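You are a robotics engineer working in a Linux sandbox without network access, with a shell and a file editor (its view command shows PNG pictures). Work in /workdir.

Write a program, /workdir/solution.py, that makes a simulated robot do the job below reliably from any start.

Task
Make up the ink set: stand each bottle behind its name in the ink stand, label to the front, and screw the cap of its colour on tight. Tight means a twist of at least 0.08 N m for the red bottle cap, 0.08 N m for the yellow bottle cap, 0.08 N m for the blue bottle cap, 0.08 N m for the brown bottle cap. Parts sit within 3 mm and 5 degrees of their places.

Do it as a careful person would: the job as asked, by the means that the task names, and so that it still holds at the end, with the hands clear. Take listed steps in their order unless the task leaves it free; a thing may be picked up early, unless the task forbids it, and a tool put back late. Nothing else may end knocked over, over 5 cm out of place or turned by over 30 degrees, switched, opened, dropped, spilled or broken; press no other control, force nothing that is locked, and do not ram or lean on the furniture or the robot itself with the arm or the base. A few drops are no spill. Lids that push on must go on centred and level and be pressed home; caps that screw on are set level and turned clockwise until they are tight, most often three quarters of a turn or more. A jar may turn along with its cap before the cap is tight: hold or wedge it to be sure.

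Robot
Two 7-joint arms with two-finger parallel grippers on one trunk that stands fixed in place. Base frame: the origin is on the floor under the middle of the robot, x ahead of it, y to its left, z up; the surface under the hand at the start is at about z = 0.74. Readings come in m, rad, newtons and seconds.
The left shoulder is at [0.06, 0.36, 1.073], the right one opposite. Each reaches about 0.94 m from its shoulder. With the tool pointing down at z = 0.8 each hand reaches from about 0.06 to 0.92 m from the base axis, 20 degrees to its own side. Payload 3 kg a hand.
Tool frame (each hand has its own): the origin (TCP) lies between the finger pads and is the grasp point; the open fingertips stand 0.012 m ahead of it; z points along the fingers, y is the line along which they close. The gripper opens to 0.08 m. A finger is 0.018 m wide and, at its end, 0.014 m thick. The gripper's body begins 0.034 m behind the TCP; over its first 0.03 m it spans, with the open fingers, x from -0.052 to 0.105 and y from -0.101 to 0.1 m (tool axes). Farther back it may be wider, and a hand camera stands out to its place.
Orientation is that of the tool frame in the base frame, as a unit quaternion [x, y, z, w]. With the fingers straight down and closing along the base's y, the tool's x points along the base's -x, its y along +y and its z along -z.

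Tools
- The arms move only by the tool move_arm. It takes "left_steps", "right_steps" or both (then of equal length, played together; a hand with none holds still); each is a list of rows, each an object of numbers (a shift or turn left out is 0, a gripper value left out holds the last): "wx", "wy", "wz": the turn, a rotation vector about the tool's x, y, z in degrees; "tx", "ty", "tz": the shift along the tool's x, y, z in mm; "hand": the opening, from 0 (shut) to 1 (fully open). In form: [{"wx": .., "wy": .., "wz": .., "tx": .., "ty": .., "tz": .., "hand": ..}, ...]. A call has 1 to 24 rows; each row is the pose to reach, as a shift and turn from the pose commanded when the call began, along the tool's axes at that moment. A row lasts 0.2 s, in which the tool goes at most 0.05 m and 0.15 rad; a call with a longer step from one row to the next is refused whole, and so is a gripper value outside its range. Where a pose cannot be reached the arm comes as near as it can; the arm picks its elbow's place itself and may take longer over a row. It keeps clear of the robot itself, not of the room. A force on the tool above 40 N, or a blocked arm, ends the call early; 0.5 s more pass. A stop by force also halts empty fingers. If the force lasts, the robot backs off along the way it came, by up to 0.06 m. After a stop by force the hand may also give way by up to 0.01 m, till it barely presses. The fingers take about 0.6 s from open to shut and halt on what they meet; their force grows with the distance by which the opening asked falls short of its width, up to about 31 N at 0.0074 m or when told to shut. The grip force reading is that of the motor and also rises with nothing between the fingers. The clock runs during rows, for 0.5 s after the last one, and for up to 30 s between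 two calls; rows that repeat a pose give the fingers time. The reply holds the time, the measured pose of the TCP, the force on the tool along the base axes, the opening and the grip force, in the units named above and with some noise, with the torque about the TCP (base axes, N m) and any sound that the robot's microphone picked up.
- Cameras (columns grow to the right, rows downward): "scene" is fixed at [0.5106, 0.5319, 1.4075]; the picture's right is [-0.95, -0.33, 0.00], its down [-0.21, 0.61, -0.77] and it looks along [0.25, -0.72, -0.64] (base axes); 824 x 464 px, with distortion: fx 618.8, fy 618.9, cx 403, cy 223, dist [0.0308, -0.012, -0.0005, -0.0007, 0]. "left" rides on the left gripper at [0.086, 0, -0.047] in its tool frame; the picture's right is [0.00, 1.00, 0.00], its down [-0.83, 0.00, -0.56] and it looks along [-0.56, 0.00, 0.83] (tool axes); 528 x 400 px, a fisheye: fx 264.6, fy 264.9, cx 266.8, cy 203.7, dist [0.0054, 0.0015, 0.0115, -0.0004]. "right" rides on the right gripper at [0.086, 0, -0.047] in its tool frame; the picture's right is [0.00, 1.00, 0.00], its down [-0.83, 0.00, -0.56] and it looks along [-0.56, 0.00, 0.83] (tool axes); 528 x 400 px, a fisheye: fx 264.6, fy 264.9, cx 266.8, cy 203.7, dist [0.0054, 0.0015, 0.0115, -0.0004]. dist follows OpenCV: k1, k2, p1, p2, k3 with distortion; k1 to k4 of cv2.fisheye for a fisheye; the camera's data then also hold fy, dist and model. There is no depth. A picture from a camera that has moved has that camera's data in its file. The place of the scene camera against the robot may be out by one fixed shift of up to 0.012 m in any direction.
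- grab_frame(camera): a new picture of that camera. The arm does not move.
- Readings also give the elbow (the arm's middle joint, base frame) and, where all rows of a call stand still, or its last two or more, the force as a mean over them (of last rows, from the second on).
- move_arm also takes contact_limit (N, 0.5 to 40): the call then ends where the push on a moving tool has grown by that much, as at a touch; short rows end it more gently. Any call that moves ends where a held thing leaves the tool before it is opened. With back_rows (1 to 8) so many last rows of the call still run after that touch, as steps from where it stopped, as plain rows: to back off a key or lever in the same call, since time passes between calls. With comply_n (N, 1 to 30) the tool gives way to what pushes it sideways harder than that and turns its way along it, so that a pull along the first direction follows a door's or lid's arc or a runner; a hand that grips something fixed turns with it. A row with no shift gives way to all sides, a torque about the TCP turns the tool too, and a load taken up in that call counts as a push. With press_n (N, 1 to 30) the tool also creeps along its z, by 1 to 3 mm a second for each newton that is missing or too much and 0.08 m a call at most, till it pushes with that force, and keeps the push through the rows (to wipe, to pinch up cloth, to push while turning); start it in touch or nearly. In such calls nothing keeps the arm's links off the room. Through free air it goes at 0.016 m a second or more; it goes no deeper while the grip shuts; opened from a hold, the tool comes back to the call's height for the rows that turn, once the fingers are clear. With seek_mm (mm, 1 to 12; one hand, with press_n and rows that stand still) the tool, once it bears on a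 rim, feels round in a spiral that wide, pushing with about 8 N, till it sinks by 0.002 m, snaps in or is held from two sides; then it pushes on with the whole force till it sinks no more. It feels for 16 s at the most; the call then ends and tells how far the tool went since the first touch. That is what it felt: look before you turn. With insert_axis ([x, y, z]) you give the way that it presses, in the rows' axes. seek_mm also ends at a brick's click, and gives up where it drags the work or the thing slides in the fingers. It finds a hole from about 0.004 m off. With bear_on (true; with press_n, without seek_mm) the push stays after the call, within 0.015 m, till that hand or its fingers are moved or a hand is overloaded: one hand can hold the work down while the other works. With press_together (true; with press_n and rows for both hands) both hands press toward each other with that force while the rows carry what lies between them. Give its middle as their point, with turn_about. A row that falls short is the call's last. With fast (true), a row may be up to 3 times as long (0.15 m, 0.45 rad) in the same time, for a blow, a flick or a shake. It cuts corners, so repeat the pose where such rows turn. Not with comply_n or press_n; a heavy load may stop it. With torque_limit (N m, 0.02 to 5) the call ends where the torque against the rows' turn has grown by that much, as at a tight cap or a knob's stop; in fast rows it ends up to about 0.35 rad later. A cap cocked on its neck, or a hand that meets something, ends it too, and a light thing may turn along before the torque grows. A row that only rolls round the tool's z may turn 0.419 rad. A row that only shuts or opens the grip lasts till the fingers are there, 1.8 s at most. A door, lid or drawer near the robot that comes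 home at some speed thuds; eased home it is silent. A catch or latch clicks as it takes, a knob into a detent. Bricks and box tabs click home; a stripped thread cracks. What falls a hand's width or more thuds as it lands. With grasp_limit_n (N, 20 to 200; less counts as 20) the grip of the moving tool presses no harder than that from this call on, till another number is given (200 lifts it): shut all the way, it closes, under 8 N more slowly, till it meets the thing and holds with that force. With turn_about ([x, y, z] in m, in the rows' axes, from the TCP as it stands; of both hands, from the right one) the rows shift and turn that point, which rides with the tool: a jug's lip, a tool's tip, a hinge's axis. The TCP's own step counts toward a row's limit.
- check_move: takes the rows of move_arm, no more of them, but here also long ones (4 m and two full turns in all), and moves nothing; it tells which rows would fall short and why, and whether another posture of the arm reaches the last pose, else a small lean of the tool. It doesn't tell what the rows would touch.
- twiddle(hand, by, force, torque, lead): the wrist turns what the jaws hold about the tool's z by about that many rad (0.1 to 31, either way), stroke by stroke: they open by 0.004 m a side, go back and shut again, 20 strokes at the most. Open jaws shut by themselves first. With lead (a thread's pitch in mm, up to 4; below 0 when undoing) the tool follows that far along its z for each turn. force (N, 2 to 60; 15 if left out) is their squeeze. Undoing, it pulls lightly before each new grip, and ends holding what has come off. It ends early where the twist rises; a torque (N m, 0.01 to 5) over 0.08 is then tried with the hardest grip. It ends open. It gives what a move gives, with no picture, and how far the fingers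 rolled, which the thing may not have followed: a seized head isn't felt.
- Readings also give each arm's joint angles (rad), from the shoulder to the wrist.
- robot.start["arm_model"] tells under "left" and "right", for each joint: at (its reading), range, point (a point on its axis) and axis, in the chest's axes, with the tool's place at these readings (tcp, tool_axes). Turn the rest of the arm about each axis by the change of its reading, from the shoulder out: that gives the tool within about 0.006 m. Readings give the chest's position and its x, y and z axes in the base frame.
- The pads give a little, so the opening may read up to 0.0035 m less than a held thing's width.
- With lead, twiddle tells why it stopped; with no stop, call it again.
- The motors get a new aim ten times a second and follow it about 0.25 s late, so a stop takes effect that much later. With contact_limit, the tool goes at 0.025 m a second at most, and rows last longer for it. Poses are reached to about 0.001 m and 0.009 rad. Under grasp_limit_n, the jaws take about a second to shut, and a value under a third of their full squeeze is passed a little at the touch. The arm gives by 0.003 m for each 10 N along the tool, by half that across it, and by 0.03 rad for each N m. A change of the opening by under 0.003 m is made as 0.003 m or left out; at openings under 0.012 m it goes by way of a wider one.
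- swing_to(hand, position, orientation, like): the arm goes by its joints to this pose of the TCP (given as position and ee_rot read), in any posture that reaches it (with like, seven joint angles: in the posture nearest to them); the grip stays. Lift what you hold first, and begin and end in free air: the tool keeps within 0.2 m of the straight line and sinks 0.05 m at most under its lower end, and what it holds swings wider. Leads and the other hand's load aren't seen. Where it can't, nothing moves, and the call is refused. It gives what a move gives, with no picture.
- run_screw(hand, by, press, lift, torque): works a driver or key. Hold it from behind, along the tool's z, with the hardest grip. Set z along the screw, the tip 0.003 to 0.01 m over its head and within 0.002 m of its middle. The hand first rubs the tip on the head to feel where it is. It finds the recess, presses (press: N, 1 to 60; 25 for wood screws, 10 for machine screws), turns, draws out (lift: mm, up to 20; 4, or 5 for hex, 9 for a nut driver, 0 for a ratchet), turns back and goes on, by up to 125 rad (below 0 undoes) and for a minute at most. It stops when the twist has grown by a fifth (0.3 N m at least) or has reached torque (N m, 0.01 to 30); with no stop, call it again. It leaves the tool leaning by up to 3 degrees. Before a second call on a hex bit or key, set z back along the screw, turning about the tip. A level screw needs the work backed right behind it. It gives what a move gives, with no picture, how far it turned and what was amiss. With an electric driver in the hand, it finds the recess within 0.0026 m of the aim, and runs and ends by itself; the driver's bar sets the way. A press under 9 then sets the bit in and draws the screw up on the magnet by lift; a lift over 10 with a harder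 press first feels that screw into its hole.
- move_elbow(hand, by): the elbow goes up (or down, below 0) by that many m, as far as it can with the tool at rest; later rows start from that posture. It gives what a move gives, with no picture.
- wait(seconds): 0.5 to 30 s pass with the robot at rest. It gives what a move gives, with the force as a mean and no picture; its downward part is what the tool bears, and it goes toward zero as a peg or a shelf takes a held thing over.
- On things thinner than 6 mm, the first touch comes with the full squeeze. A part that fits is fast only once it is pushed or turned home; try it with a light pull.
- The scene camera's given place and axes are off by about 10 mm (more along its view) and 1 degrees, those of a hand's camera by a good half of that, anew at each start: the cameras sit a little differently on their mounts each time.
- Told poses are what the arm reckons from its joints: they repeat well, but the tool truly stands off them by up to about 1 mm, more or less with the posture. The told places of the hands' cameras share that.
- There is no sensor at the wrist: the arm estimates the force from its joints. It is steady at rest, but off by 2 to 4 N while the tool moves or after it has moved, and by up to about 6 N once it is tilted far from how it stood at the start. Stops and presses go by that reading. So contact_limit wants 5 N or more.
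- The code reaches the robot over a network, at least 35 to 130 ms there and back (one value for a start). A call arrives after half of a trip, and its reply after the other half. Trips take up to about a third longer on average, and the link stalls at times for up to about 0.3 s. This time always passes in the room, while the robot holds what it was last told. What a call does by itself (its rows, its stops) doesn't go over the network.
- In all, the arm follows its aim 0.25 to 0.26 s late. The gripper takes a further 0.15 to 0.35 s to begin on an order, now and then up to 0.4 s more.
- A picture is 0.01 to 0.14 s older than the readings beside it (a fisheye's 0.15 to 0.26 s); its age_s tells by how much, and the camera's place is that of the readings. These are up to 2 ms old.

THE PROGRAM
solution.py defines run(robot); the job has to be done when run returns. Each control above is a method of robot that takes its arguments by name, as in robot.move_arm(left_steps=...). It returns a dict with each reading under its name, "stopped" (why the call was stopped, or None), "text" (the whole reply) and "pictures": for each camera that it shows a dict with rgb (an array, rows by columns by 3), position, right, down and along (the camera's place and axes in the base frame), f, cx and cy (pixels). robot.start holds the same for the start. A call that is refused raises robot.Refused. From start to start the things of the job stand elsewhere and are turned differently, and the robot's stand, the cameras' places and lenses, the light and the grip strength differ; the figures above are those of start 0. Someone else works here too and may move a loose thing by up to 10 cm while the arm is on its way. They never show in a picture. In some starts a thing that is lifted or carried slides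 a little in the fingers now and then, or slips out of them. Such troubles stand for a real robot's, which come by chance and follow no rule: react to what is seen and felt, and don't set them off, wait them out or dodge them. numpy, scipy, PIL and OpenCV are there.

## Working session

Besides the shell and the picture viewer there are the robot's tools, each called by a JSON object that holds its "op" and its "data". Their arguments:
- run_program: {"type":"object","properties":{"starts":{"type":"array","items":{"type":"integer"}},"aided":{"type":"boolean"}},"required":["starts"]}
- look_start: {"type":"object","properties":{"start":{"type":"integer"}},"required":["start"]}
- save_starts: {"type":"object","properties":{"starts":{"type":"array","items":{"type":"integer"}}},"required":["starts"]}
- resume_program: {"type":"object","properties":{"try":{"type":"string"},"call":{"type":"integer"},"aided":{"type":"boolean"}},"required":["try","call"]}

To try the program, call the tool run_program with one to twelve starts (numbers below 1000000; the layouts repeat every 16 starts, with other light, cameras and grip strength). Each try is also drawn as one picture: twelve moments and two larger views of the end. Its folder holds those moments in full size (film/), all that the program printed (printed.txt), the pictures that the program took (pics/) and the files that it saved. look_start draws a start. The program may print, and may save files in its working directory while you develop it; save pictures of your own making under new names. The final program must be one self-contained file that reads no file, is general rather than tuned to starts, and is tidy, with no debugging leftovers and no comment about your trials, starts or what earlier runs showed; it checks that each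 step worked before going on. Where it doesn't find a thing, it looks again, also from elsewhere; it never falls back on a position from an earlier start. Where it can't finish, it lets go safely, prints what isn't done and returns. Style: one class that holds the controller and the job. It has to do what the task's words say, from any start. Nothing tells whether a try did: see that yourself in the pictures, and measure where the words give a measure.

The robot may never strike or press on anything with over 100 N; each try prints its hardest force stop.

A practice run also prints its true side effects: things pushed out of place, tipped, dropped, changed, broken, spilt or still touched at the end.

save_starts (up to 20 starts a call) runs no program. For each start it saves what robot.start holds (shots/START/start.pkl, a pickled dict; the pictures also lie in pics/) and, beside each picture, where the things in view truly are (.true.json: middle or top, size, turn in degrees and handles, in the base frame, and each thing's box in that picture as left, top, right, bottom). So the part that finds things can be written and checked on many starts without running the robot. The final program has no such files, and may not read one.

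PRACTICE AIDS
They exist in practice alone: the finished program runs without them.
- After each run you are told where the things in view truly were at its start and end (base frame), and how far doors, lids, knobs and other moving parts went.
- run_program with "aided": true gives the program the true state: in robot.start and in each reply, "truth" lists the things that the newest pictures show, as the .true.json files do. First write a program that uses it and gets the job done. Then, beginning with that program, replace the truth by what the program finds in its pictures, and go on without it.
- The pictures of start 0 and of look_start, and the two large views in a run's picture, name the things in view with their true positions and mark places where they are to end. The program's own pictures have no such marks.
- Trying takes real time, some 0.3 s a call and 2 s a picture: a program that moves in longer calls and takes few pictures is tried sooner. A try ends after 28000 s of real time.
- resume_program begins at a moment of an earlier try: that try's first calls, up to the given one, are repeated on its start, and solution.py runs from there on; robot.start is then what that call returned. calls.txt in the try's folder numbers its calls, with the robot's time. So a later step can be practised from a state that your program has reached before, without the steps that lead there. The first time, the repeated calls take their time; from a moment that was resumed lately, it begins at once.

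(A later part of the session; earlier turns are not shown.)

```bash
cd /workdir && sed -n 1250,1620p solution.py
```

```text
        fit = self.measure_near(view, thing, place + axes @ foot, axes @ turn, grip.spread,
                                rises=np.linspace(0, -SAG, 6))
        if not fit:
            return False
        tilting = np.add(grip.spread, (0, 0, 0, 0.5, 4, 0))
        tilted = self.measure(view, thing, fit.foot, fit.axes, tilting) or fit
        if tilted.axes[:, 2] @ fit.axes[:, 2] < np.cos(np.radians(grip.tilt)):
            fit = tilted
        self.held.foot, self.held.axes = (fit.foot - place) @ axes, axes.T @ fit.axes
        return True

    def pose_for(self, pose, foot, heading):
        """The pose near the given one in which the load stands upright on `foot`."""
        pose = pose.copy()
        for _ in range(2):
            axes = orientation(pose) @ self.held.axes
            pose[4] += np.degrees(np.arcsin(axes[:, 2] @ turn_z(pose[3])[:, 0]))
            if self.held.thing.kind == "bottle":
                pose[3] += wrap(heading - bearing(axes[:, 0]))
        pose[:3] = foot - orientation(pose) @ self.held.foot
        return pose

    @staticmethod
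    def lose(thing):
        """Note that a thing is not where it was thought to be and has to be looked for."""
        thing.stage, thing.foot, thing.heading, thing.lie = "loose", None, None, None

    def still_held(self):
        """Whether there is a load; one that has slipped out is looked for from above."""
        if self.held and self.opening(self.held.arm) < 0.008:
            arm, thing, self.held = self.held.arm, self.held.thing, None
            self.lose(thing)
            thing.last_at = self.pose[arm][:3]
            self.grip(arm, GRIPS[thing.kind].opening)
            self.move(arm, raised(self.pose[arm], 0.06))
            self.note(self.look(arm))
        return self.held is not None

    def release(self, stage, opening):
        """Take the push off the load, so that the fingers don't spring down, and let it go."""
        arm, thing = self.held.arm, self.held.thing
        self.move(arm, raised(self.pose[arm], self.tool(arm)[0][2] - self.pose[arm][2]), rest=0)
        thing.foot, axes = self.load_frame()
        thing.stage, thing.last_at, thing.seen_from = stage, thing.foot, np.inf
        thing.heading = bearing(axes[:, 0]) if thing.kind == "bottle" else None
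        if stage == "loose":
            thing.foot[2] = BENCH
        self.grip(arm, opening)
        self.held = None
        self.move(arm, raised(self.pose[arm], 0.03), step=0.015)

    def lower(self, pose):
        """Gently lower the load till it is borne; gives how far it stays above the pose."""
        arm = self.held.arm
        self.move(arm, raised(pose, -0.003), step=0.0015, rest=0, contact_limit=TOUCH)
        return self.tool(arm)[0][2] - pose[2]

    def put_down(self, pose, foot, heading):
        """Stand the load on the bench."""
        arm = self.held.arm
        arrived = self.travel(arm, raised(self.pose_for(pose, foot, heading), LIFT))
        if not (self.still_held() and arrived):
            return
        self.check_load(self.look(arm))
        pose = self.pose_for(pose, foot, heading)
        self.move(arm, raised(pose, 0.012))
        if self.still_held():
            self.lower(pose)
        if self.still_held():
            self.release("loose", GRIPS[self.held.thing.kind].opening)

    def line_up(self, plan, hover, nudge):
        """Measure load and stand, and hover over the load's place; gives its pose there or None."""
        view = self.look(plan.arm)
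        if not (self.still_held() and self.check_load(view)):
            return None
        rise = self.refit_stand(view)
        foot = self.pocket(plan.thing.colour, plan.target.foot[2] + rise)
        pose = self.pose_for(plan.put, foot + turn_z(plan.put[3]) @ nudge, self.stand[3])
        if not self.possible(plan.arm, pose[None], self.hand_boxes(self.opening(plan.arm)),
                             self.around_home(plan.thing))[0]:
            return None
        self.settle(plan.arm, raised(pose, hover))
        return pose if self.still_held() else None

    def seat_bottle(self, plan):
        """Lower the held bottle into its pocket, easing it in where it catches."""
        arm, depth = plan.arm, STAND_TOP - POCKET_FLOOR
        pose = self.pose_for(plan.put, plan.target.foot, plan.target.heading)
        if not self.travel(arm, raised(pose, depth + SAG + 0.002)):
            return
        for nudge in NUDGES:
            pose = self.line_up(plan, depth + 0.005, nudge)
            if pose is None:
                return
            left = self.lower(pose)
            for _ in range(2):
                if not self.still_held() or not SEATED < left < depth - 0.001:
                    break
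                self.move(arm, *raised(pose, left) + EASING, step=0.003, rest=0)
                left = self.lower(pose)
            if not self.still_held():
                return
            if left < depth - 0.007:
                self.release("placed", STROKE_OPENING)
                self.check_bottle(self.look(arm), plan.thing)
                return
            self.move(arm, raised(pose, depth + 0.007), step=0.01)

    def check_bottle(self, view, bottle):
        """See that a bottle stands right down in its pocket; else it counts as loose again."""
        rise = self.refit_stand(view)
        bottle.foot, bottle.heading = self.pocket(bottle.colour, POCKET_FLOOR), self.stand[3]
        fit = self.measure_near(view, bottle, bottle.foot + (0, 0, rise), turn_z(bottle.heading),
                                AT_HOME, rises=(0, 0.004, 0.008))
        if fit and fit.foot[2] - rise > POCKET_FLOOR + SEATED:
            bottle.stage, bottle.foot = "loose", fit.foot

    def set_cap(self, plan):
        """Set the held cap level on its bottle's neck and start it on the thread."""
        arm, hover = plan.arm, 0.012
        above = raised(self.pose_for(plan.put, plan.target.foot, 0), hover + 0.006)
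        if not self.travel(arm, above):
            return
        for nudge in NUDGES:
            pose = self.line_up(plan, hover, nudge)
            if pose is None:
                return
            left = self.lower(pose)
            if not self.still_held():
                return
            if left < -0.002:
                self.lose(self.things["bottle", plan.thing.colour])
                return
            if left <= SEATED:
                # The thread may have taken, and lifting the cap now would lift the bottle.
                turned = raised(pose, left - THREAD_PITCH / 12) - (0, 0, 0, 30, 0, 0)
                clear = self.possible(arm, between([pose, turned], 0.01, 5),
                                      self.hand_boxes(STROKE_OPENING), self.around_home(plan.thing))
                if clear.all():
                    self.move(arm, turned, rest=0)
                self.release("placed", STROKE_OPENING)
                return
            self.move(arm, raised(pose, hover + 0.004), step=0.01)

    def transfer(self, plan):
        """Carry out a plan; what can't be delivered is stood back where it came from."""
        arm, thing = plan.arm, plan.thing
        thing.tries += 1
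        if not self.pick(plan):
            self.move(arm, raised(self.pose[arm], 0.04))
            if thing.foot is None:
                self.note(self.look(arm))
            return
        self.move(arm, raised(self.pose[arm], LIFT), step=0.006, rest=0)
        if self.still_held() and self.holds(arm, thing):
            if not plan.target.fixed:
                self.put_down(plan.put, plan.target.foot, plan.target.heading)
            elif thing.kind == "bottle":
                self.seat_bottle(plan)
            else:
                self.set_cap(plan)
        if self.still_held():
            self.put_down(plan.pick, plan.source.foot, plan.source.heading)
        if self.still_held():
            raise RuntimeError(f"no way to put the {thing.colour} {thing.kind} down")

    def turn_over(self, bottle, plan):
        """Put a toppled bottle down as the plan has it; tells whether the hand got to it."""
        arm, (foot, turn) = plan.arm, plan.lie
        self.grip(arm, plan.opening)
        if not (self.travel(arm, raised(plan.pick, 0.06))
                and self.move(arm, plan.pick, contact_limit=TOUCH)):
            return False
        self.grip(arm, 0)
        place, axes = self.tool(arm)
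        bottle.stage = "held"
        self.held = SimpleNamespace(arm=arm, thing=bottle, foot=(foot - place) @ axes,
                                    axes=axes.T @ turn)
        self.move(arm, raised(plan.pick, 0.025), step=0.006, rest=0)
        if self.still_held():
            self.travel(arm, raised(plan.put, 0.025))
        if self.still_held():
            self.lower(raised(self.pose[arm], plan.put[2] - 0.005 - self.pose[arm][2]))
        if self.still_held():
            self.release("loose", plan.opening)
            self.lose(bottle)
            bottle.last_at = self.pose[arm][:3]
        return True

    def look_round(self, bottle, spot):
        """Look at a spot from all sides; gives the lie of a bottle that is there, or None."""
        arm, views = "left" if spot[1] > -0.05 else "right", []
        for turn in ARMS[arm] * np.array([0, 90, -90, -180]):
            views.append(self.look_from(arm, self.viewpoint(arm, spot, 0.91, turn)))
            if bottle.foot is not None:
                return None
        views = list(filter(None, views))
        return self.locate_fallen(views, bottle, spot) if len(views) > 1 else None

    def recover(self, bottle):
        """Look for a lost bottle around where it was last and, if it has toppled, stand it up."""
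        spots = list(bottle.last_at + [(-0.05, -0.1, 0), (-0.05, 0.1, 0), (0, 0, 0)])
        bottle.lie = None
        for _ in range(8):
            if bottle.foot is not None or not spots:
                return
            spot = spots.pop()
            lie = self.look_round(bottle, spot)
            if not lie:
                continue
            foot, axis = lie[0], lie[1][:, 2]
            stopper = foot + SHOULDER_HEIGHT * axis
            if np.linalg.norm((stopper - spot)[:2]) > 0.05:
                spots.append(stopper)
            elif axis[2] > np.cos(np.radians(6)):
                floor = min((BENCH, POCKET_FLOOR, STAND_TOP), key=lambda z: abs(z - foot[2]))
                bottle.foot = np.append(stopper[:2], floor)
                if np.linalg.norm(bottle.foot - self.pocket(bottle.colour, POCKET_FLOOR)) < 0.01:
                    self.suppose_home(bottle)
            else:
                plan = self.plan_righting(bottle, lie)
                if not (plan and self.turn_over(bottle, plan)):
                    bottle.lie, bottle.last_at = lie, stopper
                    return
                spots.append(bottle.last_at)

    # ---------------------------------------------------------------- screwing

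    def cap_lift(self, arm, cap):
        """How far a cap on its bottle is from being screwed home; None if it isn't there."""
        view = self.look(arm)
        home = CAP_HOME + self.refit_stand(view)
        feet = self.pocket(cap.colour, home) + lattice(0, 0, np.arange(0, 0.009, 0.002))
        fit = self.measure_best(view, cap, feet, np.eye(3), AT_HOME)
        if fit is None:
            return None
        cap.foot = self.pocket(cap.colour, fit.foot[2])
        return fit.foot[2] - home

    def stroke(self, arm, cap, start, end, force):
        """Grip a cap, turn it and let go; gives the twist that it bore, or None if it is gone.

        The twist is the amount by which the torque on the hand drops as the fingers open.
        """
        self.move(arm, start, rest=0)
        self.grip(arm, 0, force)
        gripped = self.holds(arm, cap)
        if gripped:
            self.move(arm, end, rest=0)
        torque = self.robot.wait(seconds=0.5)[f"{arm}_wrist_torque"][2]
        self.grip(arm, STROKE_OPENING)
        return torque - self.state[f"{arm}_wrist_torque"][2] if gripped else None

    def tighten(self, arm, cap, start, end, lift):
        """Turn a cap through its lift and on till it bears the twist; tells whether it does.

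        Friction in the arm hides some of the twist, so it is felt at three angles of the wrist.
        """
        sweep = start[3] - end[3]
        short = (end - start) * min(20 / sweep, 1)
        needed = 360 * lift / THREAD_PITCH + 60
        for turned in np.arange(sweep, max(needed, 0) + 600, sweep):
            force = 20 if turned < needed + 360 else 200
            twists = [self.stroke(arm, cap, start, end, force)]
            if twists[0] is None:
                return False
            if turned >= needed:
                twists += [self.stroke(arm, cap, pose, pose + short, force) or 0
                           for pose in ((start + end - short) / 2, start)]
                if np.median(twists) > TIGHT:
                    return True
        return False

    def screw(self, cap):
        """Turn a cap stroke by stroke till it is felt to be tight and seen to be down."""
        cap.tries += 1
        arm, start, end = self.plan_strokes(cap)
        self.grip(arm, STROKE_OPENING)
        if not self.travel(arm, raised(start, 0.03)):
            return
        lift = self.cap_lift(arm, cap)
        if lift is None:
            self.lose(cap)
            return
        start[:2] = end[:2] = cap.foot[:2]
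        self.settle(arm, raised(start, 0.025))
        tight = (self.move(arm, start, contact_limit=TOUCH)
                 and self.tighten(arm, cap, start, end, lift))
        self.move(arm, raised(self.pose[arm], 0.03), step=0.015)
        lift = self.cap_lift(arm, cap)
        if tight and lift is not None and lift < 0.003:
            cap.stage = "tight"

    # ---------------------------------------------------------------- the job

    def pending(self, kind, stage):
        return [thing for thing in self.things.values()
                if (thing.kind, thing.stage) == (kind, stage) and thing.tries < TRIES
                and (kind == "bottle" or self.things["bottle", thing.colour].stage == "placed")]

    def suppose_home(self, thing):
        """Take it that a thing which is nowhere on the bench has dropped into its place.

        The next step with it begins with a close look, which bears that out or not.
        """
        thing.tries += 1
        thing.foot = self.home(thing).foot
        if thing.kind == "bottle":
            thing.heading = self.stand[3]
        else:
            thing.stage = "placed"

    def advance(self):
        """Take the next step: bottles first, then cap after cap. Tells whether there was one."""
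        bottles = self.pending("bottle", "loose")
        if not bottles and self.pending("cap", "placed"):
            self.screw(self.pending("cap", "placed")[0])
            return True
        things = bottles or self.pending("cap", "loose")
        if not things:
            return False
        for bottle in bottles:
            if bottle.last_at is not None:
                self.recover(bottle)
        standing = [thing for thing in things if not thing.lie]
        self.search(standing)
        for thing in standing:
            if thing.foot is None:
                self.suppose_home(thing)
            elif thing.kind == "bottle":
                self.find_label(thing)
        known = [thing for thing in things if thing.stage == "loose" and thing.foot is not None
                 and (thing.kind == "cap" or thing.heading is not None)]
        plan = self.plan(known) if known else None
        if plan:
            self.transfer(plan)
        else:
            for thing in things:
                if thing.stage == "loose":
                    self.lose(thing)
                    thing.tries += 2
        return True

    def let_go(self):
        """Stand a load down where it is and take both hands away."""
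        if self.held:
            arm = self.held.arm
            self.lower(raised(self.pose[arm], BENCH - self.load_frame()[0][2]))
            self.release("loose", GRIPS[self.held.thing.kind].opening)
        for arm in sorted(ARMS, key=lambda arm: self.pose[arm][2]):
            self.park(arm)

    def run(self):
        try:
            self.get_bearings()
            while self.advance():
                pass
        except (RuntimeError, self.robot.Refused) as error:
            print(f"Stopped: {error}")
        with suppress(self.robot.Refused):
            self.let_go()
        goals = {"bottle": ("placed", "in its pocket"), "cap": ("tight", "screwed on tight")}
        undone = [f"the {thing.colour} {thing.kind} is not {goals[thing.kind][1]}"
                  for thing in self.things.values() if thing.stage != goals[thing.kind][0]]
        print("Not done: " + "; ".join(undone) if undone else "The ink set is made up.")


def run(robot):
    InkSetJob(robot).run()
```

```bash
cd /workdir && python - <<'E'
import ast,re
src=open('solution.py').read()
t=ast.parse(src)
names=set()
for n in ast.walk(t):
    if isinstance(n,(ast.FunctionDef,ast.ClassDef)): names.add(n.name)
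    if isinstance(n,ast.Name) and isinstance(n.ctx,ast.Store): names.add(n.id)
    if isinstance(n,ast.alias): names.add(n.asname or n.name)
for n in sorted(names):
    if len(re.findall(r'\b'+re.escape(n)+r'\b',src))<2: print('once:',n)
for f in ast.walk(t):
    if isinstance(f,ast.FunctionDef):
        st={n.id for n in ast.walk(f) if isinstance(n,ast.Name) and isinstance(n.ctx,ast.Store)}|{a.arg for a in f.args.args}
        ld={n.id for n in ast.walk(f) if isinstance(n,ast.Name) and isinstance(n.ctx,ast.Load)}
        u=st-ld-{'_','self'}
        if u: print(f.name,u)
print(max(map(len,src.splitlines())))
E
grep -n "open(\|truth\|print(" solution.py; md5sum solution.py
```

```text
once: __init__
100
1609:            print(f"Stopped: {error}")
1615:        print("Not done: " + "; ".join(undone) if undone else "The ink set is made up.")
05c908833b9023a3f08b00d750fe4ff5  solution.py
```

{"op": "run_program", "data": {"starts": [448,449,450,451,452,453,454,455]}}

```text
start 448: the program ran to its end; ended at 939 s after 531 calls; force stops 0; side effects: none; picture: runs/038_start448/film.png
truly, at the start (base frame, m): madder ink bottle middle [0.744, 0.178, 0.775], turned -94.0 degrees; weld ink bottle middle [0.694, -0.018, 0.775], turned 112.0 degrees; woad ink bottle middle [0.675, 0.058, 0.775], turned -84.0 degrees; walnut ink bottle middle [0.821, 0.181, 0.775], turned 19.0 degrees; red bottle cap middle [0.698, -0.299, 0.748], turned -114.0 degrees; yellow bottle cap middle [0.702, -0.152, 0.748], turned 76.0 degrees; blue bottle cap middle [0.78, -0.23, 0.748], turned -58.0 degrees; brown bottle cap middle [0.753, -0.145, 0.748], turned -75.0 degrees; pine brush head middle [0.85, 0.278, 0.786], turned -90.0 degrees; hemp brush head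 middle [0.85, 0.319, 0.786], turned -90.0 degrees; brush yoke middle [0.72, 0.37, 0.745], turned -87.0 degrees; flax brush head middle [0.85, 0.36, 0.786], turned -90.0 degrees; heather brush head middle [0.85, 0.401, 0.786], turned -90.0 degrees; rush brush head middle [0.85, 0.442, 0.786], turned -90.0 degrees
truly, at the end (base frame, m): madder ink bottle middle [0.83, 0.008, 0.783], turned -90.0 degrees; weld ink bottle middle [0.83, -0.044, 0.783], turned -92.0 degrees; woad ink bottle middle [0.83, -0.096, 0.783], turned -92.0 degrees; walnut ink bottle middle [0.83, -0.148, 0.783], turned -92.0 degrees; red bottle cap middle [0.83, 0.008, 0.813], turned -94.0 degrees; yellow bottle cap middle [0.83, -0.044, 0.813], turned 74.0 degrees; blue bottle cap middle [0.83, -0.096, 0.813], turned -69.0 degrees; brown bottle cap middle [0.83, -0.148, 0.813], turned -57.0 degrees; brush yoke middle [0.72, 0.37, 0.745], turned -87.0 degrees; grooved cheek middle [0.66, -0.735, 0.75], turned -90.0 degrees; rush brush head middle [0.85, 0.442, 0.786], turned -90.0 degrees; heather brush head middle [0.85, 0.401, 0.786], turned -90.0 degrees; grooved cheek middle [0.708, -0.735, 0.75], turned 90.0 degrees
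The ink set is made up.

start 449: the program ran to its end; ended at 873 s after 505 calls; force stops 0; side effects: none; picture: runs/038_start449/film.png
truly, at the start (base frame, m): madder ink bottle middle [0.656, 0.204, 0.775], turned -70.0 degrees; weld ink bottle middle [0.659, 0.025, 0.775], turned -104.0 degrees; woad ink bottle middle [0.635, 0.12, 0.775], turned -73.0 degrees; walnut ink bottle middle [0.712, 0.109, 0.775], turned -77.0 degrees; red bottle cap middle [0.55, -0.241, 0.748], turned -66.0 degrees; yellow bottle cap middle [0.622, -0.162, 0.748], turned -98.0 degrees; blue bottle cap middle [0.709, -0.253, 0.748], turned -107.0 degrees; brown bottle cap middle [0.661, -0.208, 0.748], turned -91.0 degrees; pine brush head middle [0.75, 0.278, 0.786], turned -90.0 degrees; hemp brush head middle [0.75, 0.319, 0.786], turned -90.0 degrees; brush yoke middle [0.62, 0.37, 0.745], turned -87.0 degrees; flax brush head middle [0.75, 0.36, 0.786], turned -90.0 degrees; heather brush head middle [0.75, 0.401, 0.786], turned -90.0 degrees; ink stand middle [0.73, -0.07, 0.754], turned -90.0 degrees; rush brush head middle [0.75, 0.442, 0.786], turned -90.0 degrees; ink set leaflet middle [0.893, -0.029, 0.873], turned -94.0 degrees
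truly, at the end (base frame, m): madder ink bottle middle [0.73, 0.008, 0.783], turned -92.0 degrees; weld ink bottle middle [0.73, -0.044, 0.783], turned -92.0 degrees; woad ink bottle middle [0.73, -0.096, 0.783], turned -92.0 degrees; walnut ink bottle middle [0.73, -0.148, 0.783], turned -92.0 degrees; red bottle cap middle [0.73, 0.008, 0.813], turned -48.0 degrees; yellow bottle cap middle [0.73, -0.044, 0.813], turned -91.0 degrees; blue bottle cap middle [0.73, -0.096, 0.813], turned -129.0 degrees; brown bottle cap middle [0.73, -0.148, 0.813], turned -83.0 degrees; brush yoke middle [0.62, 0.37, 0.745], turned -87.0 degrees; rush brush head middle [0.75, 0.442, 0.786], turned -90.0 degrees; heather brush head middle [0.75, 0.401, 0.786], turned -90.0 degrees; flax brush head middle [0.75, 0.36, 0.786], turned -90.0 degrees; hemp brush head middle [0.75, 0.319, 0.786], turned -90.0 degrees; grooved cheek middle [0.56, -0.735, 0.75], turned -90.0 degrees; mould divider middle [0.69, -0.665, 0.75], turned -87.0 degrees; grooved cheek middle [0.608, -0.735, 0.75], turned 90.0 degrees
The ink set is made up.

start 450: the program ran to its end; ended at 947 s after 557 calls; force stops 0; side effects: none; picture: runs/038_start450/film.png
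truly, at the start (base frame, m): madder ink bottle middle [0.769, 0.318, 0.775], turned -75.0 degrees; weld ink bottle middle [0.738, 0.098, 0.775], turned 107.0 degrees; woad ink bottle middle [0.647, 0.09, 0.775], turned -112.0 degrees; walnut ink bottle middle [0.67, 0.167, 0.775], turned -23.0 degrees; red bottle cap middle [0.664, -0.126, 0.748], turned -110.0 degrees; yellow bottle cap middle [0.671, 0.001, 0.748], turned 108.0 degrees; blue bottle cap middle [0.822, -0.197, 0.748], turned -55.0 degrees; brown bottle cap middle [0.741, -0.054, 0.748], turned -122.0 degrees; pine brush head middle [0.85, 0.378, 0.786], turned -90.0 degrees; brush yoke middle [0.72, 0.47, 0.745], turned -87.0 degrees; hemp brush head middle [0.85, 0.419, 0.786], turned -90.0 degrees; flax brush head middle [0.85, 0.46, 0.786], turned -90.0 degrees; heather brush head middle [0.85, 0.501, 0.786], turned -90.0 degrees; rush brush head middle [0.85, 0.542, 0.786], turned -90.0 degrees
truly, at the end (base frame, m): madder ink bottle middle [0.83, 0.108, 0.783], turned -91.0 degrees; weld ink bottle middle [0.83, 0.056, 0.783], turned -91.0 degrees; woad ink bottle middle [0.83, 0.004, 0.783], turned -91.0 degrees; walnut ink bottle middle [0.83, -0.048, 0.783], turned -91.0 degrees; red bottle cap middle [0.83, 0.108, 0.813], turned -91.0 degrees; yellow bottle cap middle [0.83, 0.056, 0.813], turned 117.0 degrees; blue bottle cap middle [0.83, 0.004, 0.813], turned -37.0 degrees; brown bottle cap middle [0.83, -0.048, 0.813], turned -123.0 degrees; grooved cheek middle [0.66, -0.635, 0.75], turned -90.0 degrees; brush yoke middle [0.72, 0.47, 0.745], turned -87.0 degrees; grooved cheek middle [0.708, -0.635, 0.75], turned 90.0 degrees; mould divider middle [0.79, -0.565, 0.75],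 turned -87.0 degrees; flax brush head middle [0.85, 0.46, 0.786], turned -90.0 degrees; heather brush head middle [0.85, 0.501, 0.786], turned -90.0 degrees; mould divider middle [0.79, -0.612, 0.75], turned -92.0 degrees; hemp brush head middle [0.85, 0.419, 0.786], turned -90.0 degrees
The ink set is made up.

start 451: the program ran to its end; ended at 924 s after 501 calls; force stops 0; side effects: none; picture: runs/038_start451/film.png
truly, at the start (base frame, m): madder ink bottle middle [0.627, 0.294, 0.775], turned 61.0 degrees; weld ink bottle middle [0.664, 0.088, 0.775], turned -2.0 degrees; woad ink bottle middle [0.696, 0.241, 0.775], turned -74.0 degrees; walnut ink bottle middle [0.792, 0.208, 0.775], turned -83.0 degrees; red bottle cap middle [0.592, -0.136, 0.748], turned -122.0 degrees; yellow bottle cap middle [0.614, 0.032, 0.748], turned -63.0 degrees; blue bottle cap middle [0.621, -0.212, 0.748], turned 28.0 degrees; brown bottle cap middle [0.695, -0.067, 0.748], turned 133.0 degrees; pine brush head middle [0.8, 0.378, 0.786], turned -90.0 degrees; brush yoke middle [0.67, 0.47, 0.745], turned -87.0 degrees; hemp brush head middle [0.8, 0.419, 0.786], turned -90.0 degrees; flax brush head middle [0.8, 0.46, 0.786], turned -90.0 degrees; ink stand middle [0.78, 0.03, 0.754], turned -90.0 degrees; heather brush head middle [0.8, 0.501, 0.786], turned -90.0 degrees; rush brush head middle [0.8, 0.542, 0.786], turned -90.0 degrees; ink set leaflet middle [0.957, 0.097, 0.873], turned -95.0 degrees
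truly, at the end (base frame, m): madder ink bottle middle [0.78, 0.108, 0.783], turned -92.0 degrees; weld ink bottle middle [0.78, 0.056, 0.783], turned -92.0 degrees; woad ink bottle middle [0.78, 0.004, 0.783], turned -92.0 degrees; walnut ink bottle middle [0.78, -0.048, 0.783], turned -92.0 degrees; red bottle cap middle [0.78, 0.108, 0.813], turned -103.0 degrees; yellow bottle cap middle [0.78, 0.056, 0.813], turned -55.0 degrees; blue bottle cap middle [0.78, 0.004, 0.813], turned 45.0 degrees; brown bottle cap middle [0.78, -0.048, 0.813], turned 131.0 degrees; brush yoke middle [0.67, 0.47, 0.745], turned -87.0 degrees; grooved cheek middle [0.61, -0.635, 0.75], turned -90.0 degrees; grooved cheek middle [0.658, -0.635, 0.75], turned 90.0 degrees; mould divider middle [0.74, -0.565, 0.75], turned -87.0 degrees; flax brush head middle [0.8, 0.46, 0.786], turned -90.0 degrees; heather brush head middle [0.8, 0.501, 0.786], turned -90.0 degrees; hemp brush head middle [0.8, 0.419, 0.786], turned -90.0 degrees; rush brush head middle [0.8, 0.542, 0.786], turned -90.0 degrees
The ink set is made up.

start 452: the program ran to its end; ended at 1432 s after 764 calls; force stops 0; side effects: ink madder on the floor; picture: runs/038_start452/film.png
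truly, at the start (base frame, m): madder ink bottle middle [0.605, 0.35, 0.775], turned -76.0 degrees; weld ink bottle middle [0.616, 0.178, 0.775], turned -154.0 degrees; woad ink bottle middle [0.67, 0.283, 0.775], turned 68.0 degrees; walnut ink bottle middle [0.803, 0.372, 0.775], turned -100.0 degrees; red bottle cap middle [0.62, -0.06, 0.748], turned -63.0 degrees; yellow bottle cap middle [0.612, 0.05, 0.748], turned -112.0 degrees; blue bottle cap middle [0.755, -0.116, 0.748], turned -41.0 degrees; brown bottle cap middle [0.691, 0.008, 0.748], turned -58.0 degrees; ink stand middle [0.78, 0.13, 0.754], turned -90.0 degrees; mould divider middle [0.74, -0.465, 0.75], turned -87.0 degrees
truly, at the end (base frame, m): madder ink bottle middle [0.401, 0.299, 0.018], turned 120.0 degrees; weld ink bottle middle [0.78, 0.156, 0.783], turned -92.0 degrees; woad ink bottle middle [0.78, 0.104, 0.783], turned -92.0 degrees; walnut ink bottle middle [0.78, 0.052, 0.783], turned -92.0 degrees; red bottle cap middle [0.62, -0.06, 0.748], turned -63.0 degrees; yellow bottle cap middle [0.78, 0.156, 0.813], turned -103.0 degrees; blue bottle cap middle [0.78, 0.104, 0.813], turned -23.0 degrees; brown bottle cap middle [0.78, 0.052, 0.813], turned -80.0 degrees; grooved cheek middle [0.61, -0.535, 0.75], turned -90.0 degrees; grooved cheek middle [0.658, -0.535, 0.75], turned 90.0 degrees; brush yoke middle [0.67, 0.57, 0.745], turned -87.0 degrees; mould divider middle [0.74, -0.465, 0.75], turned -87.0 degrees; mould divider middle [0.74, -0.512, 0.75], turned -92.0 degrees; mould divider middle [0.74, -0.559, 0.75], turned -88.0 degrees; pine brush head middle [0.8, 0.478, 0.786], turned -90.0 degrees; hemp brush head middle [0.8, 0.519, 0.786], turned -90.0 degrees
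Not done: the red bottle is not in its pocket; the red cap is not screwed on tight

start 453: the program ran to its end; ended at 775 s after 445 calls; force stops 0; side effects: none; picture: runs/038_start453/film.png
truly, at the start (base frame, m): madder ink bottle middle [0.595, 0.221, 0.775], turned -78.0 degrees; weld ink bottle middle [0.64, 0.018, 0.775], turned 90.0 degrees; woad ink bottle middle [0.616, 0.125, 0.775], turned -85.0 degrees; walnut ink bottle middle [0.766, 0.24, 0.775], turned -70.0 degrees; red bottle cap middle [0.678, -0.218, 0.748], turned -115.0 degrees; yellow bottle cap middle [0.715, -0.096, 0.748], turned -152.0 degrees; blue bottle cap middle [0.761, -0.202, 0.748], turned -146.0 degrees; brown bottle cap middle [0.616, -0.12, 0.748], turned -62.0 degrees; brush yoke middle [0.67, 0.47, 0.745], turned -87.0 degrees; pine brush head middle [0.8, 0.378, 0.786], turned -90.0 degrees; hemp brush head middle [0.8, 0.419, 0.786], turned -90.0 degrees; ink stand middle [0.78, 0.03, 0.754], turned -90.0 degrees
truly, at the end (base frame, m): madder ink bottle middle [0.78, 0.108, 0.783], turned -92.0 degrees; weld ink bottle middle [0.78, 0.056, 0.783], turned -92.0 degrees; woad ink bottle middle [0.78, 0.004, 0.783], turned -92.0 degrees; walnut ink bottle middle [0.78, -0.048, 0.783], turned -92.0 degrees; red bottle cap middle [0.78, 0.108, 0.813], turned -107.0 degrees; yellow bottle cap middle [0.78, 0.056, 0.813], turned -176.0 degrees; blue bottle cap middle [0.78, 0.004, 0.813], turned -128.0 degrees; brown bottle cap middle [0.78, -0.048, 0.813], turned -61.0 degrees; brush yoke middle [0.67, 0.47, 0.745], turned -87.0 degrees; grooved cheek middle [0.61, -0.635, 0.75], turned -90.0 degrees; grooved cheek middle [0.658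, -0.635, 0.75], turned 90.0 degrees; mould divider middle [0.74, -0.565, 0.75], turned -87.0 degrees; flax brush head middle [0.8, 0.46, 0.786], turned -90.0 degrees; heather brush head middle [0.8, 0.501, 0.786], turned -90.0 degrees; hemp brush head middle [0.8, 0.419, 0.786], turned -90.0 degrees; rush brush head middle [0.8, 0.542, 0.786], turned -90.0 degrees
The ink set is made up.

start 454: the program ran to its end; ended at 758 s after 414 calls; force stops 0; side effects: none; picture: runs/038_start454/film.png
truly, at the start (base frame, m): madder ink bottle middle [0.64, 0.274, 0.775], turned -63.0 degrees; weld ink bottle middle [0.63, 0.062, 0.775], turned 86.0 degrees; woad ink bottle middle [0.555, 0.076, 0.775], turned -57.0 degrees; walnut ink bottle middle [0.618, 0.152, 0.775], turned -63.0 degrees; red bottle cap middle [0.728, -0.161, 0.748], turned 138.0 degrees; yellow bottle cap middle [0.603, -0.01, 0.748], turned -32.0 degrees; blue bottle cap middle [0.561, -0.149, 0.748], turned -42.0 degrees; brown bottle cap middle [0.631, -0.157, 0.748], turned -88.0 degrees; pine brush head middle [0.75, 0.378, 0.786], turned -90.0 degrees; brush yoke middle [0.62, 0.47, 0.745], turned -87.0 degrees; hemp brush head middle [0.75, 0.419, 0.786], turned -90.0 degrees; flax brush head middle [0.75, 0.46, 0.786], turned -90.0 degrees; heather brush head middle [0.75, 0.501, 0.786], turned -90.0 degrees
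truly, at the end (base frame, m): madder ink bottle middle [0.73, 0.109, 0.783], turned -92.0 degrees; weld ink bottle middle [0.73, 0.057, 0.783], turned -92.0 degrees; woad ink bottle middle [0.73, 0.005, 0.783], turned -92.0 degrees; walnut ink bottle middle [0.73, -0.047, 0.783], turned -92.0 degrees; red bottle cap middle [0.73, 0.109, 0.813], turned -143.0 degrees; yellow bottle cap middle [0.73, 0.057, 0.813], turned -23.0 degrees; blue bottle cap middle [0.73, 0.005, 0.813], turned -33.0 degrees; brown bottle cap middle [0.73, -0.047, 0.813], turned -77.0 degrees; brush yoke middle [0.62, 0.47, 0.745], turned -87.0 degrees; grooved cheek middle [0.56, -0.635, 0.75], turned -90.0 degrees; grooved cheek middle [0.608, -0.635, 0.75], turned 90.0 degrees; flax brush head middle [0.75, 0.46, 0.786], turned -90.0 degrees; heather brush head middle [0.75, 0.501, 0.786], turned -90.0 degrees; mould divider middle [0.69, -0.565, 0.75], turned -87.0 degrees; hemp brush head middle [0.75, 0.419, 0.786], turned -90.0 degrees; rush brush head middle [0.75, 0.542, 0.786], turned -90.0 degrees
The ink set is made up.

start 455: the program ran to its end; ended at 911 s after 527 calls; force stops 0; side effects: none; picture: runs/038_start455/film.png
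truly, at the start (base frame, m): madder ink bottle middle [0.771, 0.314, 0.775], turned -107.0 degrees; weld ink bottle middle [0.738, 0.083, 0.775], turned -97.0 degrees; woad ink bottle middle [0.684, 0.223, 0.775], turned -108.0 degrees; walnut ink bottle middle [0.842, 0.288, 0.775], turned -31.0 degrees; red bottle cap middle [0.799, -0.156, 0.748], turned 117.0 degrees; yellow bottle cap middle [0.736, -0.069, 0.748], turned 17.0 degrees; blue bottle cap middle [0.793, -0.23, 0.748], turned 31.0 degrees; brown bottle cap middle [0.677, -0.169, 0.748], turned -114.0 degrees; brush yoke middle [0.72, 0.47, 0.745], turned -87.0 degrees; pine brush head middle [0.85, 0.378, 0.786], turned -90.0 degrees; hemp brush head middle [0.85, 0.419, 0.786], turned -90.0 degrees; ink stand middle [0.83, 0.03, 0.754], turned -90.0 degrees
truly, at the end (base frame, m): madder ink bottle middle [0.83, 0.109, 0.783], turned -92.0 degrees; weld ink bottle middle [0.83, 0.057, 0.783], turned -92.0 degrees; woad ink bottle middle [0.83, 0.005, 0.783], turned -92.0 degrees; walnut ink bottle middle [0.83, -0.047, 0.783], turned -92.0 degrees; red bottle cap middle [0.83, 0.109, 0.813], turned 84.0 degrees; yellow bottle cap middle [0.83, 0.057, 0.813], turned 5.0 degrees; blue bottle cap middle [0.83, 0.005, 0.813], turned 49.0 degrees; brown bottle cap middle [0.83, -0.047, 0.813], turned -116.0 degrees; grooved cheek middle [0.66, -0.635, 0.75], turned -90.0 degrees; brush yoke middle [0.72, 0.47, 0.745], turned -87.0 degrees; grooved cheek middle [0.708, -0.635, 0.75], turned 90.0 degrees; mould divider middle [0.79, -0.565, 0.75], turned -87.0 degrees; flax brush head middle [0.85, 0.46, 0.786], turned -90.0 degrees; heather brush head middle [0.85, 0.501, 0.786], turned -90.0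 degrees; mould divider middle [0.79, -0.612, 0.75], turned -92.0 degrees; hemp brush head middle [0.85, 0.419, 0.786], turned -90.0 degrees
The ink set is made up.
```

View /workdir/runs/038_start452/film.png

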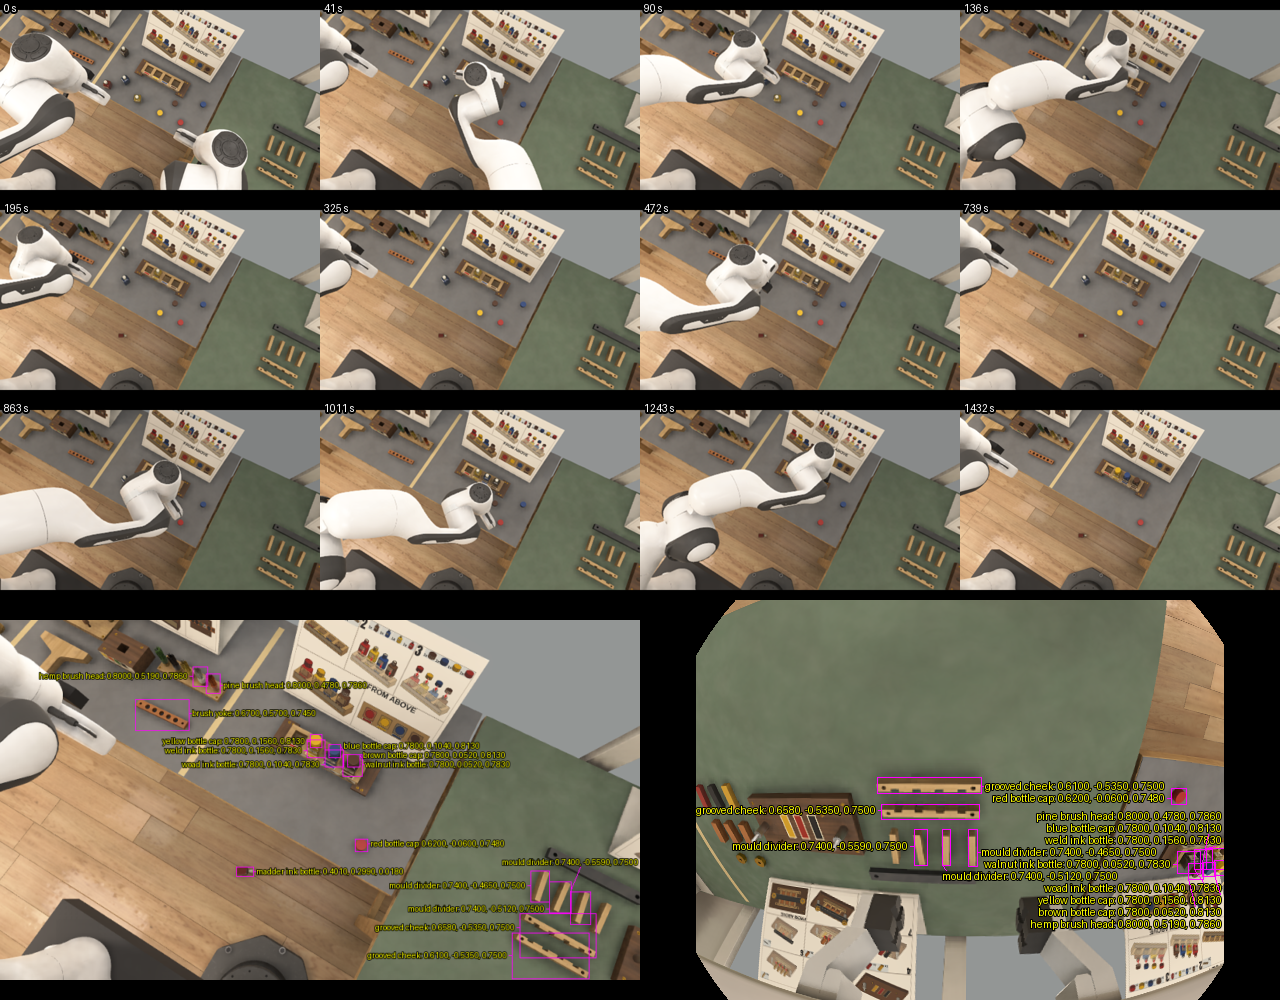

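```bash
cd /workdir && ls runs/038_start452 && grep -n "left the tool" runs/038_start45*/calls.txt | cut -c1-260; head -c 1500 runs/038_start452/calls.txt; cat dev/sum.sh dev/fall.sh; sed -n 1,60p dev/devtail.py
```

```text
calls.txt
film
film.png
pics
printed.txt
solution.py
1 3.5 s move_arm
2 4.8 s swing_to
3 7.8 s move_arm
4 8.8 s swing_to
5 11.5 s move_arm
6 11.6 s grab_frame
7 14.9 s move_arm
8 15.7 s swing_to
9 18.8 s move_arm
10 18.8 s grab_frame
11 22.2 s move_arm
12 22.9 s swing_to
13 23.9 s move_arm
14 28.4 s move_arm
15 28.4 s grab_frame
16 30.0 s move_arm
17 32.3 s move_arm
18 32.4 s grab_frame
19 33.9 s move_arm
20 36.2 s move_arm
21 36.3 s grab_frame
22 37.6 s move_arm
23 41.0 s move_arm
24 41.0 s grab_frame
25 44.1 s move_arm
26 47.0 s move_arm
27 47.9 s swing_to
28 49.2 s move_arm
29 52.8 s move_arm
30 52.8 s grab_frame
31 54.2 s move_arm
32 56.5 s move_arm
33 56.5 s grab_frame
34 58.1 s move_arm
35 60.4 s move_arm
36 60.5 s grab_frame
37 61.6 s move_arm
38 64.2 s move_arm
39 64.2 s grab_frame
40 68.4 s move_arm
41 69.3 s swing_to
42 74.4 s move_arm
43 74.5 s grab_frame
44 78.3 s move_arm
45 78.4 s grab_frame
46 82.2 s move_arm
47 82.2 s grab_frame
48 86.1 s move_arm
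49 86.1 s grab_frame
50 89.9 s move_arm
51 90.0 s grab_frame
52 93.8 s move_arm
53 93.9 s grab_frame
54 97.7 s move_arm
55 97.8 s grab_frame
56 102.4 s move_arm
57 107.0 s move_arm
58 107.0 s grab_frame
59 110.8 s move_arm
60 110.8 s grab_frame
61 112.3 s move_arm
62 115.7 s move_arm
63 115.7 s grab_frame
64 118.2 s move_arm
65 118.2 s grab_frame
66 120.2 s move_arm
67 121.9 s move_arm
68 121.9 s grab_frame
69 123.1 s move_arm
70 127.7 s move_arm
71 127.7 s grab_frame
72 129.1 s move_arm
73 131.4 s move_arm
74 133.3 s move_arm
75 136.5 s move_arm
76 137.2 s move_arm
77#!/bin/bash
# notable events of runs
for r in "$@"; do echo "== $r"; grep -E "SLID|DROPPED|NO ROUTE|NOT SEEN|PICK = False|measure.* None|measure_best.*bottle|NO FIT|= False|Stopped|Error|LOWER.*= (0.00[2-9]|0.0[1-9]|-0.00[2-9])|PLAN .*= None|sound|thud" $r/trace.txt | cut -c1-${W:-170}; done
#!/bin/bash
for r in "$@"; do echo == $r; grep -E "INJECTED|TRUE LIE|LOCATE|PLAN|NO ROUTE|MOVE|PICK = F|Stopped|Error" $r/trace.txt | grep -vE "injected drop|force on the tool|the force|the f *$" | sed -E 's/\((view[0-9]+,?)+\) //; s/ bottle//g; s/array//g; s/  +/ /g; s/ cpu.*//; s/PLAN_RIGHTING \w+ \(.*\) = /RIGHT /; s/LOCATE_FALLEN \w+ = /LOC /; s/(plan\(\w+ \w+ \w+) .*/\1/; s/\.[0-9]\b//g' | cut -c1-${W:-130} | head -${N:-40}; done


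import pickle, time, traceback
np.set_printoptions(precision=1, suppress=True, linewidth=220)
def _f(v):
    if isinstance(v, SimpleNamespace):
        if hasattr(v, 'lie') and hasattr(v, 'arm'): return f'turn({v.arm} {_f(v.pick)} -> {_f(v.put)})'
        if hasattr(v, 'pick'): return f"plan({v.thing.colour} {v.thing.kind} {v.arm} {'home' if v.target.fixed else 'spot'} {_f(v.pick)} -> {_f(v.put)})"
        if hasattr(v, 'kind'): return f"{v.colour} {v.kind}"
        if hasattr(v, 'share'): return f"fit({v.foot*1000} h{v.heading or 0:.1f} tilt{np.degrees(v.axes[:2,2])} n{v.count} {v.share:.2f})"
        if hasattr(v, 'rgb'): return f"view{v.index}"
        return 'ns'
    if isinstance(v, np.ndarray):
        if v.shape == (6,): return str(v * [1000, 1000, 1000, 1, 1, 1])
        if v.shape == (3,): return str(v * 1000)
        if v.shape == (3, 3): return f'az {bearing(v[:, 2]):.0f} tilt {np.degrees(np.arccos(v[2, 2])):.0f}'
        return 'arr'
    if isinstance(v, (float, np.floating)): return f"{v:.4f}"
    if isinstance(v, (list, tuple)): return '(' + ','.join(_f(a) for a in v) + ')'
    return str(v)
class Dev(InkSetJob):
    depth = 0
    def __init__(self, robot):
        super().__init__(robot); self.log = []
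    def say(self, *a): print(f"{self.state['t']:6.1f}", ' ' * self.depth, *a)
    def look(self, arm):
        robot = self.robot; job = self
        class Tap:
            def grab_frame(s, camera):
                o = robot.grab_frame(camera=camera)
                snap = pickle.dumps({k: v for k, v in job.__dict__.items() if k not in ('robot', 'log', 'state')})
                job.log.append((arm, dict(o), dict({k: v for k, v in job.state.items() if k != 'pictures'}, snap=snap))); return o
        self.robot = Tap()
        try: view = super().look(arm)
        finally: self.robot = robot
        view.index = len(self.log) - 1
        return view
    def move(self, arm, *goals, **kw):
        ok = super().move(arm, *goals, **kw)
        o = self.state
        extra = [l[:120] for l in o['text'].split('\n') if not l.startswith(('t:', 'left', 'right', 'chest', 'stopped'))]
        if not ok or extra or 'torque_limit' in kw:
            p, R = self.tool(arm)
            self.say('MOVE', arm, ok, _f(goals[-1]), 'err', (p - goals[-1][:3]) * 1000, Rotation.from_matrix(R @ orientation(goals[-1]).T).as_rotvec(degrees=True), 'F', o[arm + '_ft_force'], 'Tz', o[arm + '_wrist_torque'][2], 'op', o[arm + '_opening'], (o['stopped'] or '')[:70], extra or '')
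        return ok
    def note(self, view):
        before = {k: (t.foot, t.heading) for k, t in self.things.items()}
        super().note(view)
        for k, t in self.things.items():
            f, h = before[k]
            if (f is None) != (t.foot is None) or (f is not None and np.linalg.norm(f - t.foot) > 0.006) or (h is None) != (t.heading is None):
                self.say('NOTE', _f(view), _f(t), _f(f), '->', _f(t.foot), _f(t.heading))
    def check_load(self, view):
        f, R = self.held.foot, self.held.axes
        ok = super().check_load(view)
        now = self.true_in_hand(self.held.thing, view.arm)
        if now is not None and self.gripped is not None:
            d = self.tool(view.arm)[1] @ (now[0] - self.gripped[0]) * 1000
            if np.linalg.norm(d) > 1.8 or now[1] > 2: self.say('TRUE SLIDE', _f(self.held.thing), _f(view), d, 'tilt', now[1])
        if not ok or np.linalg.norm(f - self.held.foot) > 0.0015 or Rotation.from_matrix(self.held.axes @ R.T).magnitude() > 0.04:
```

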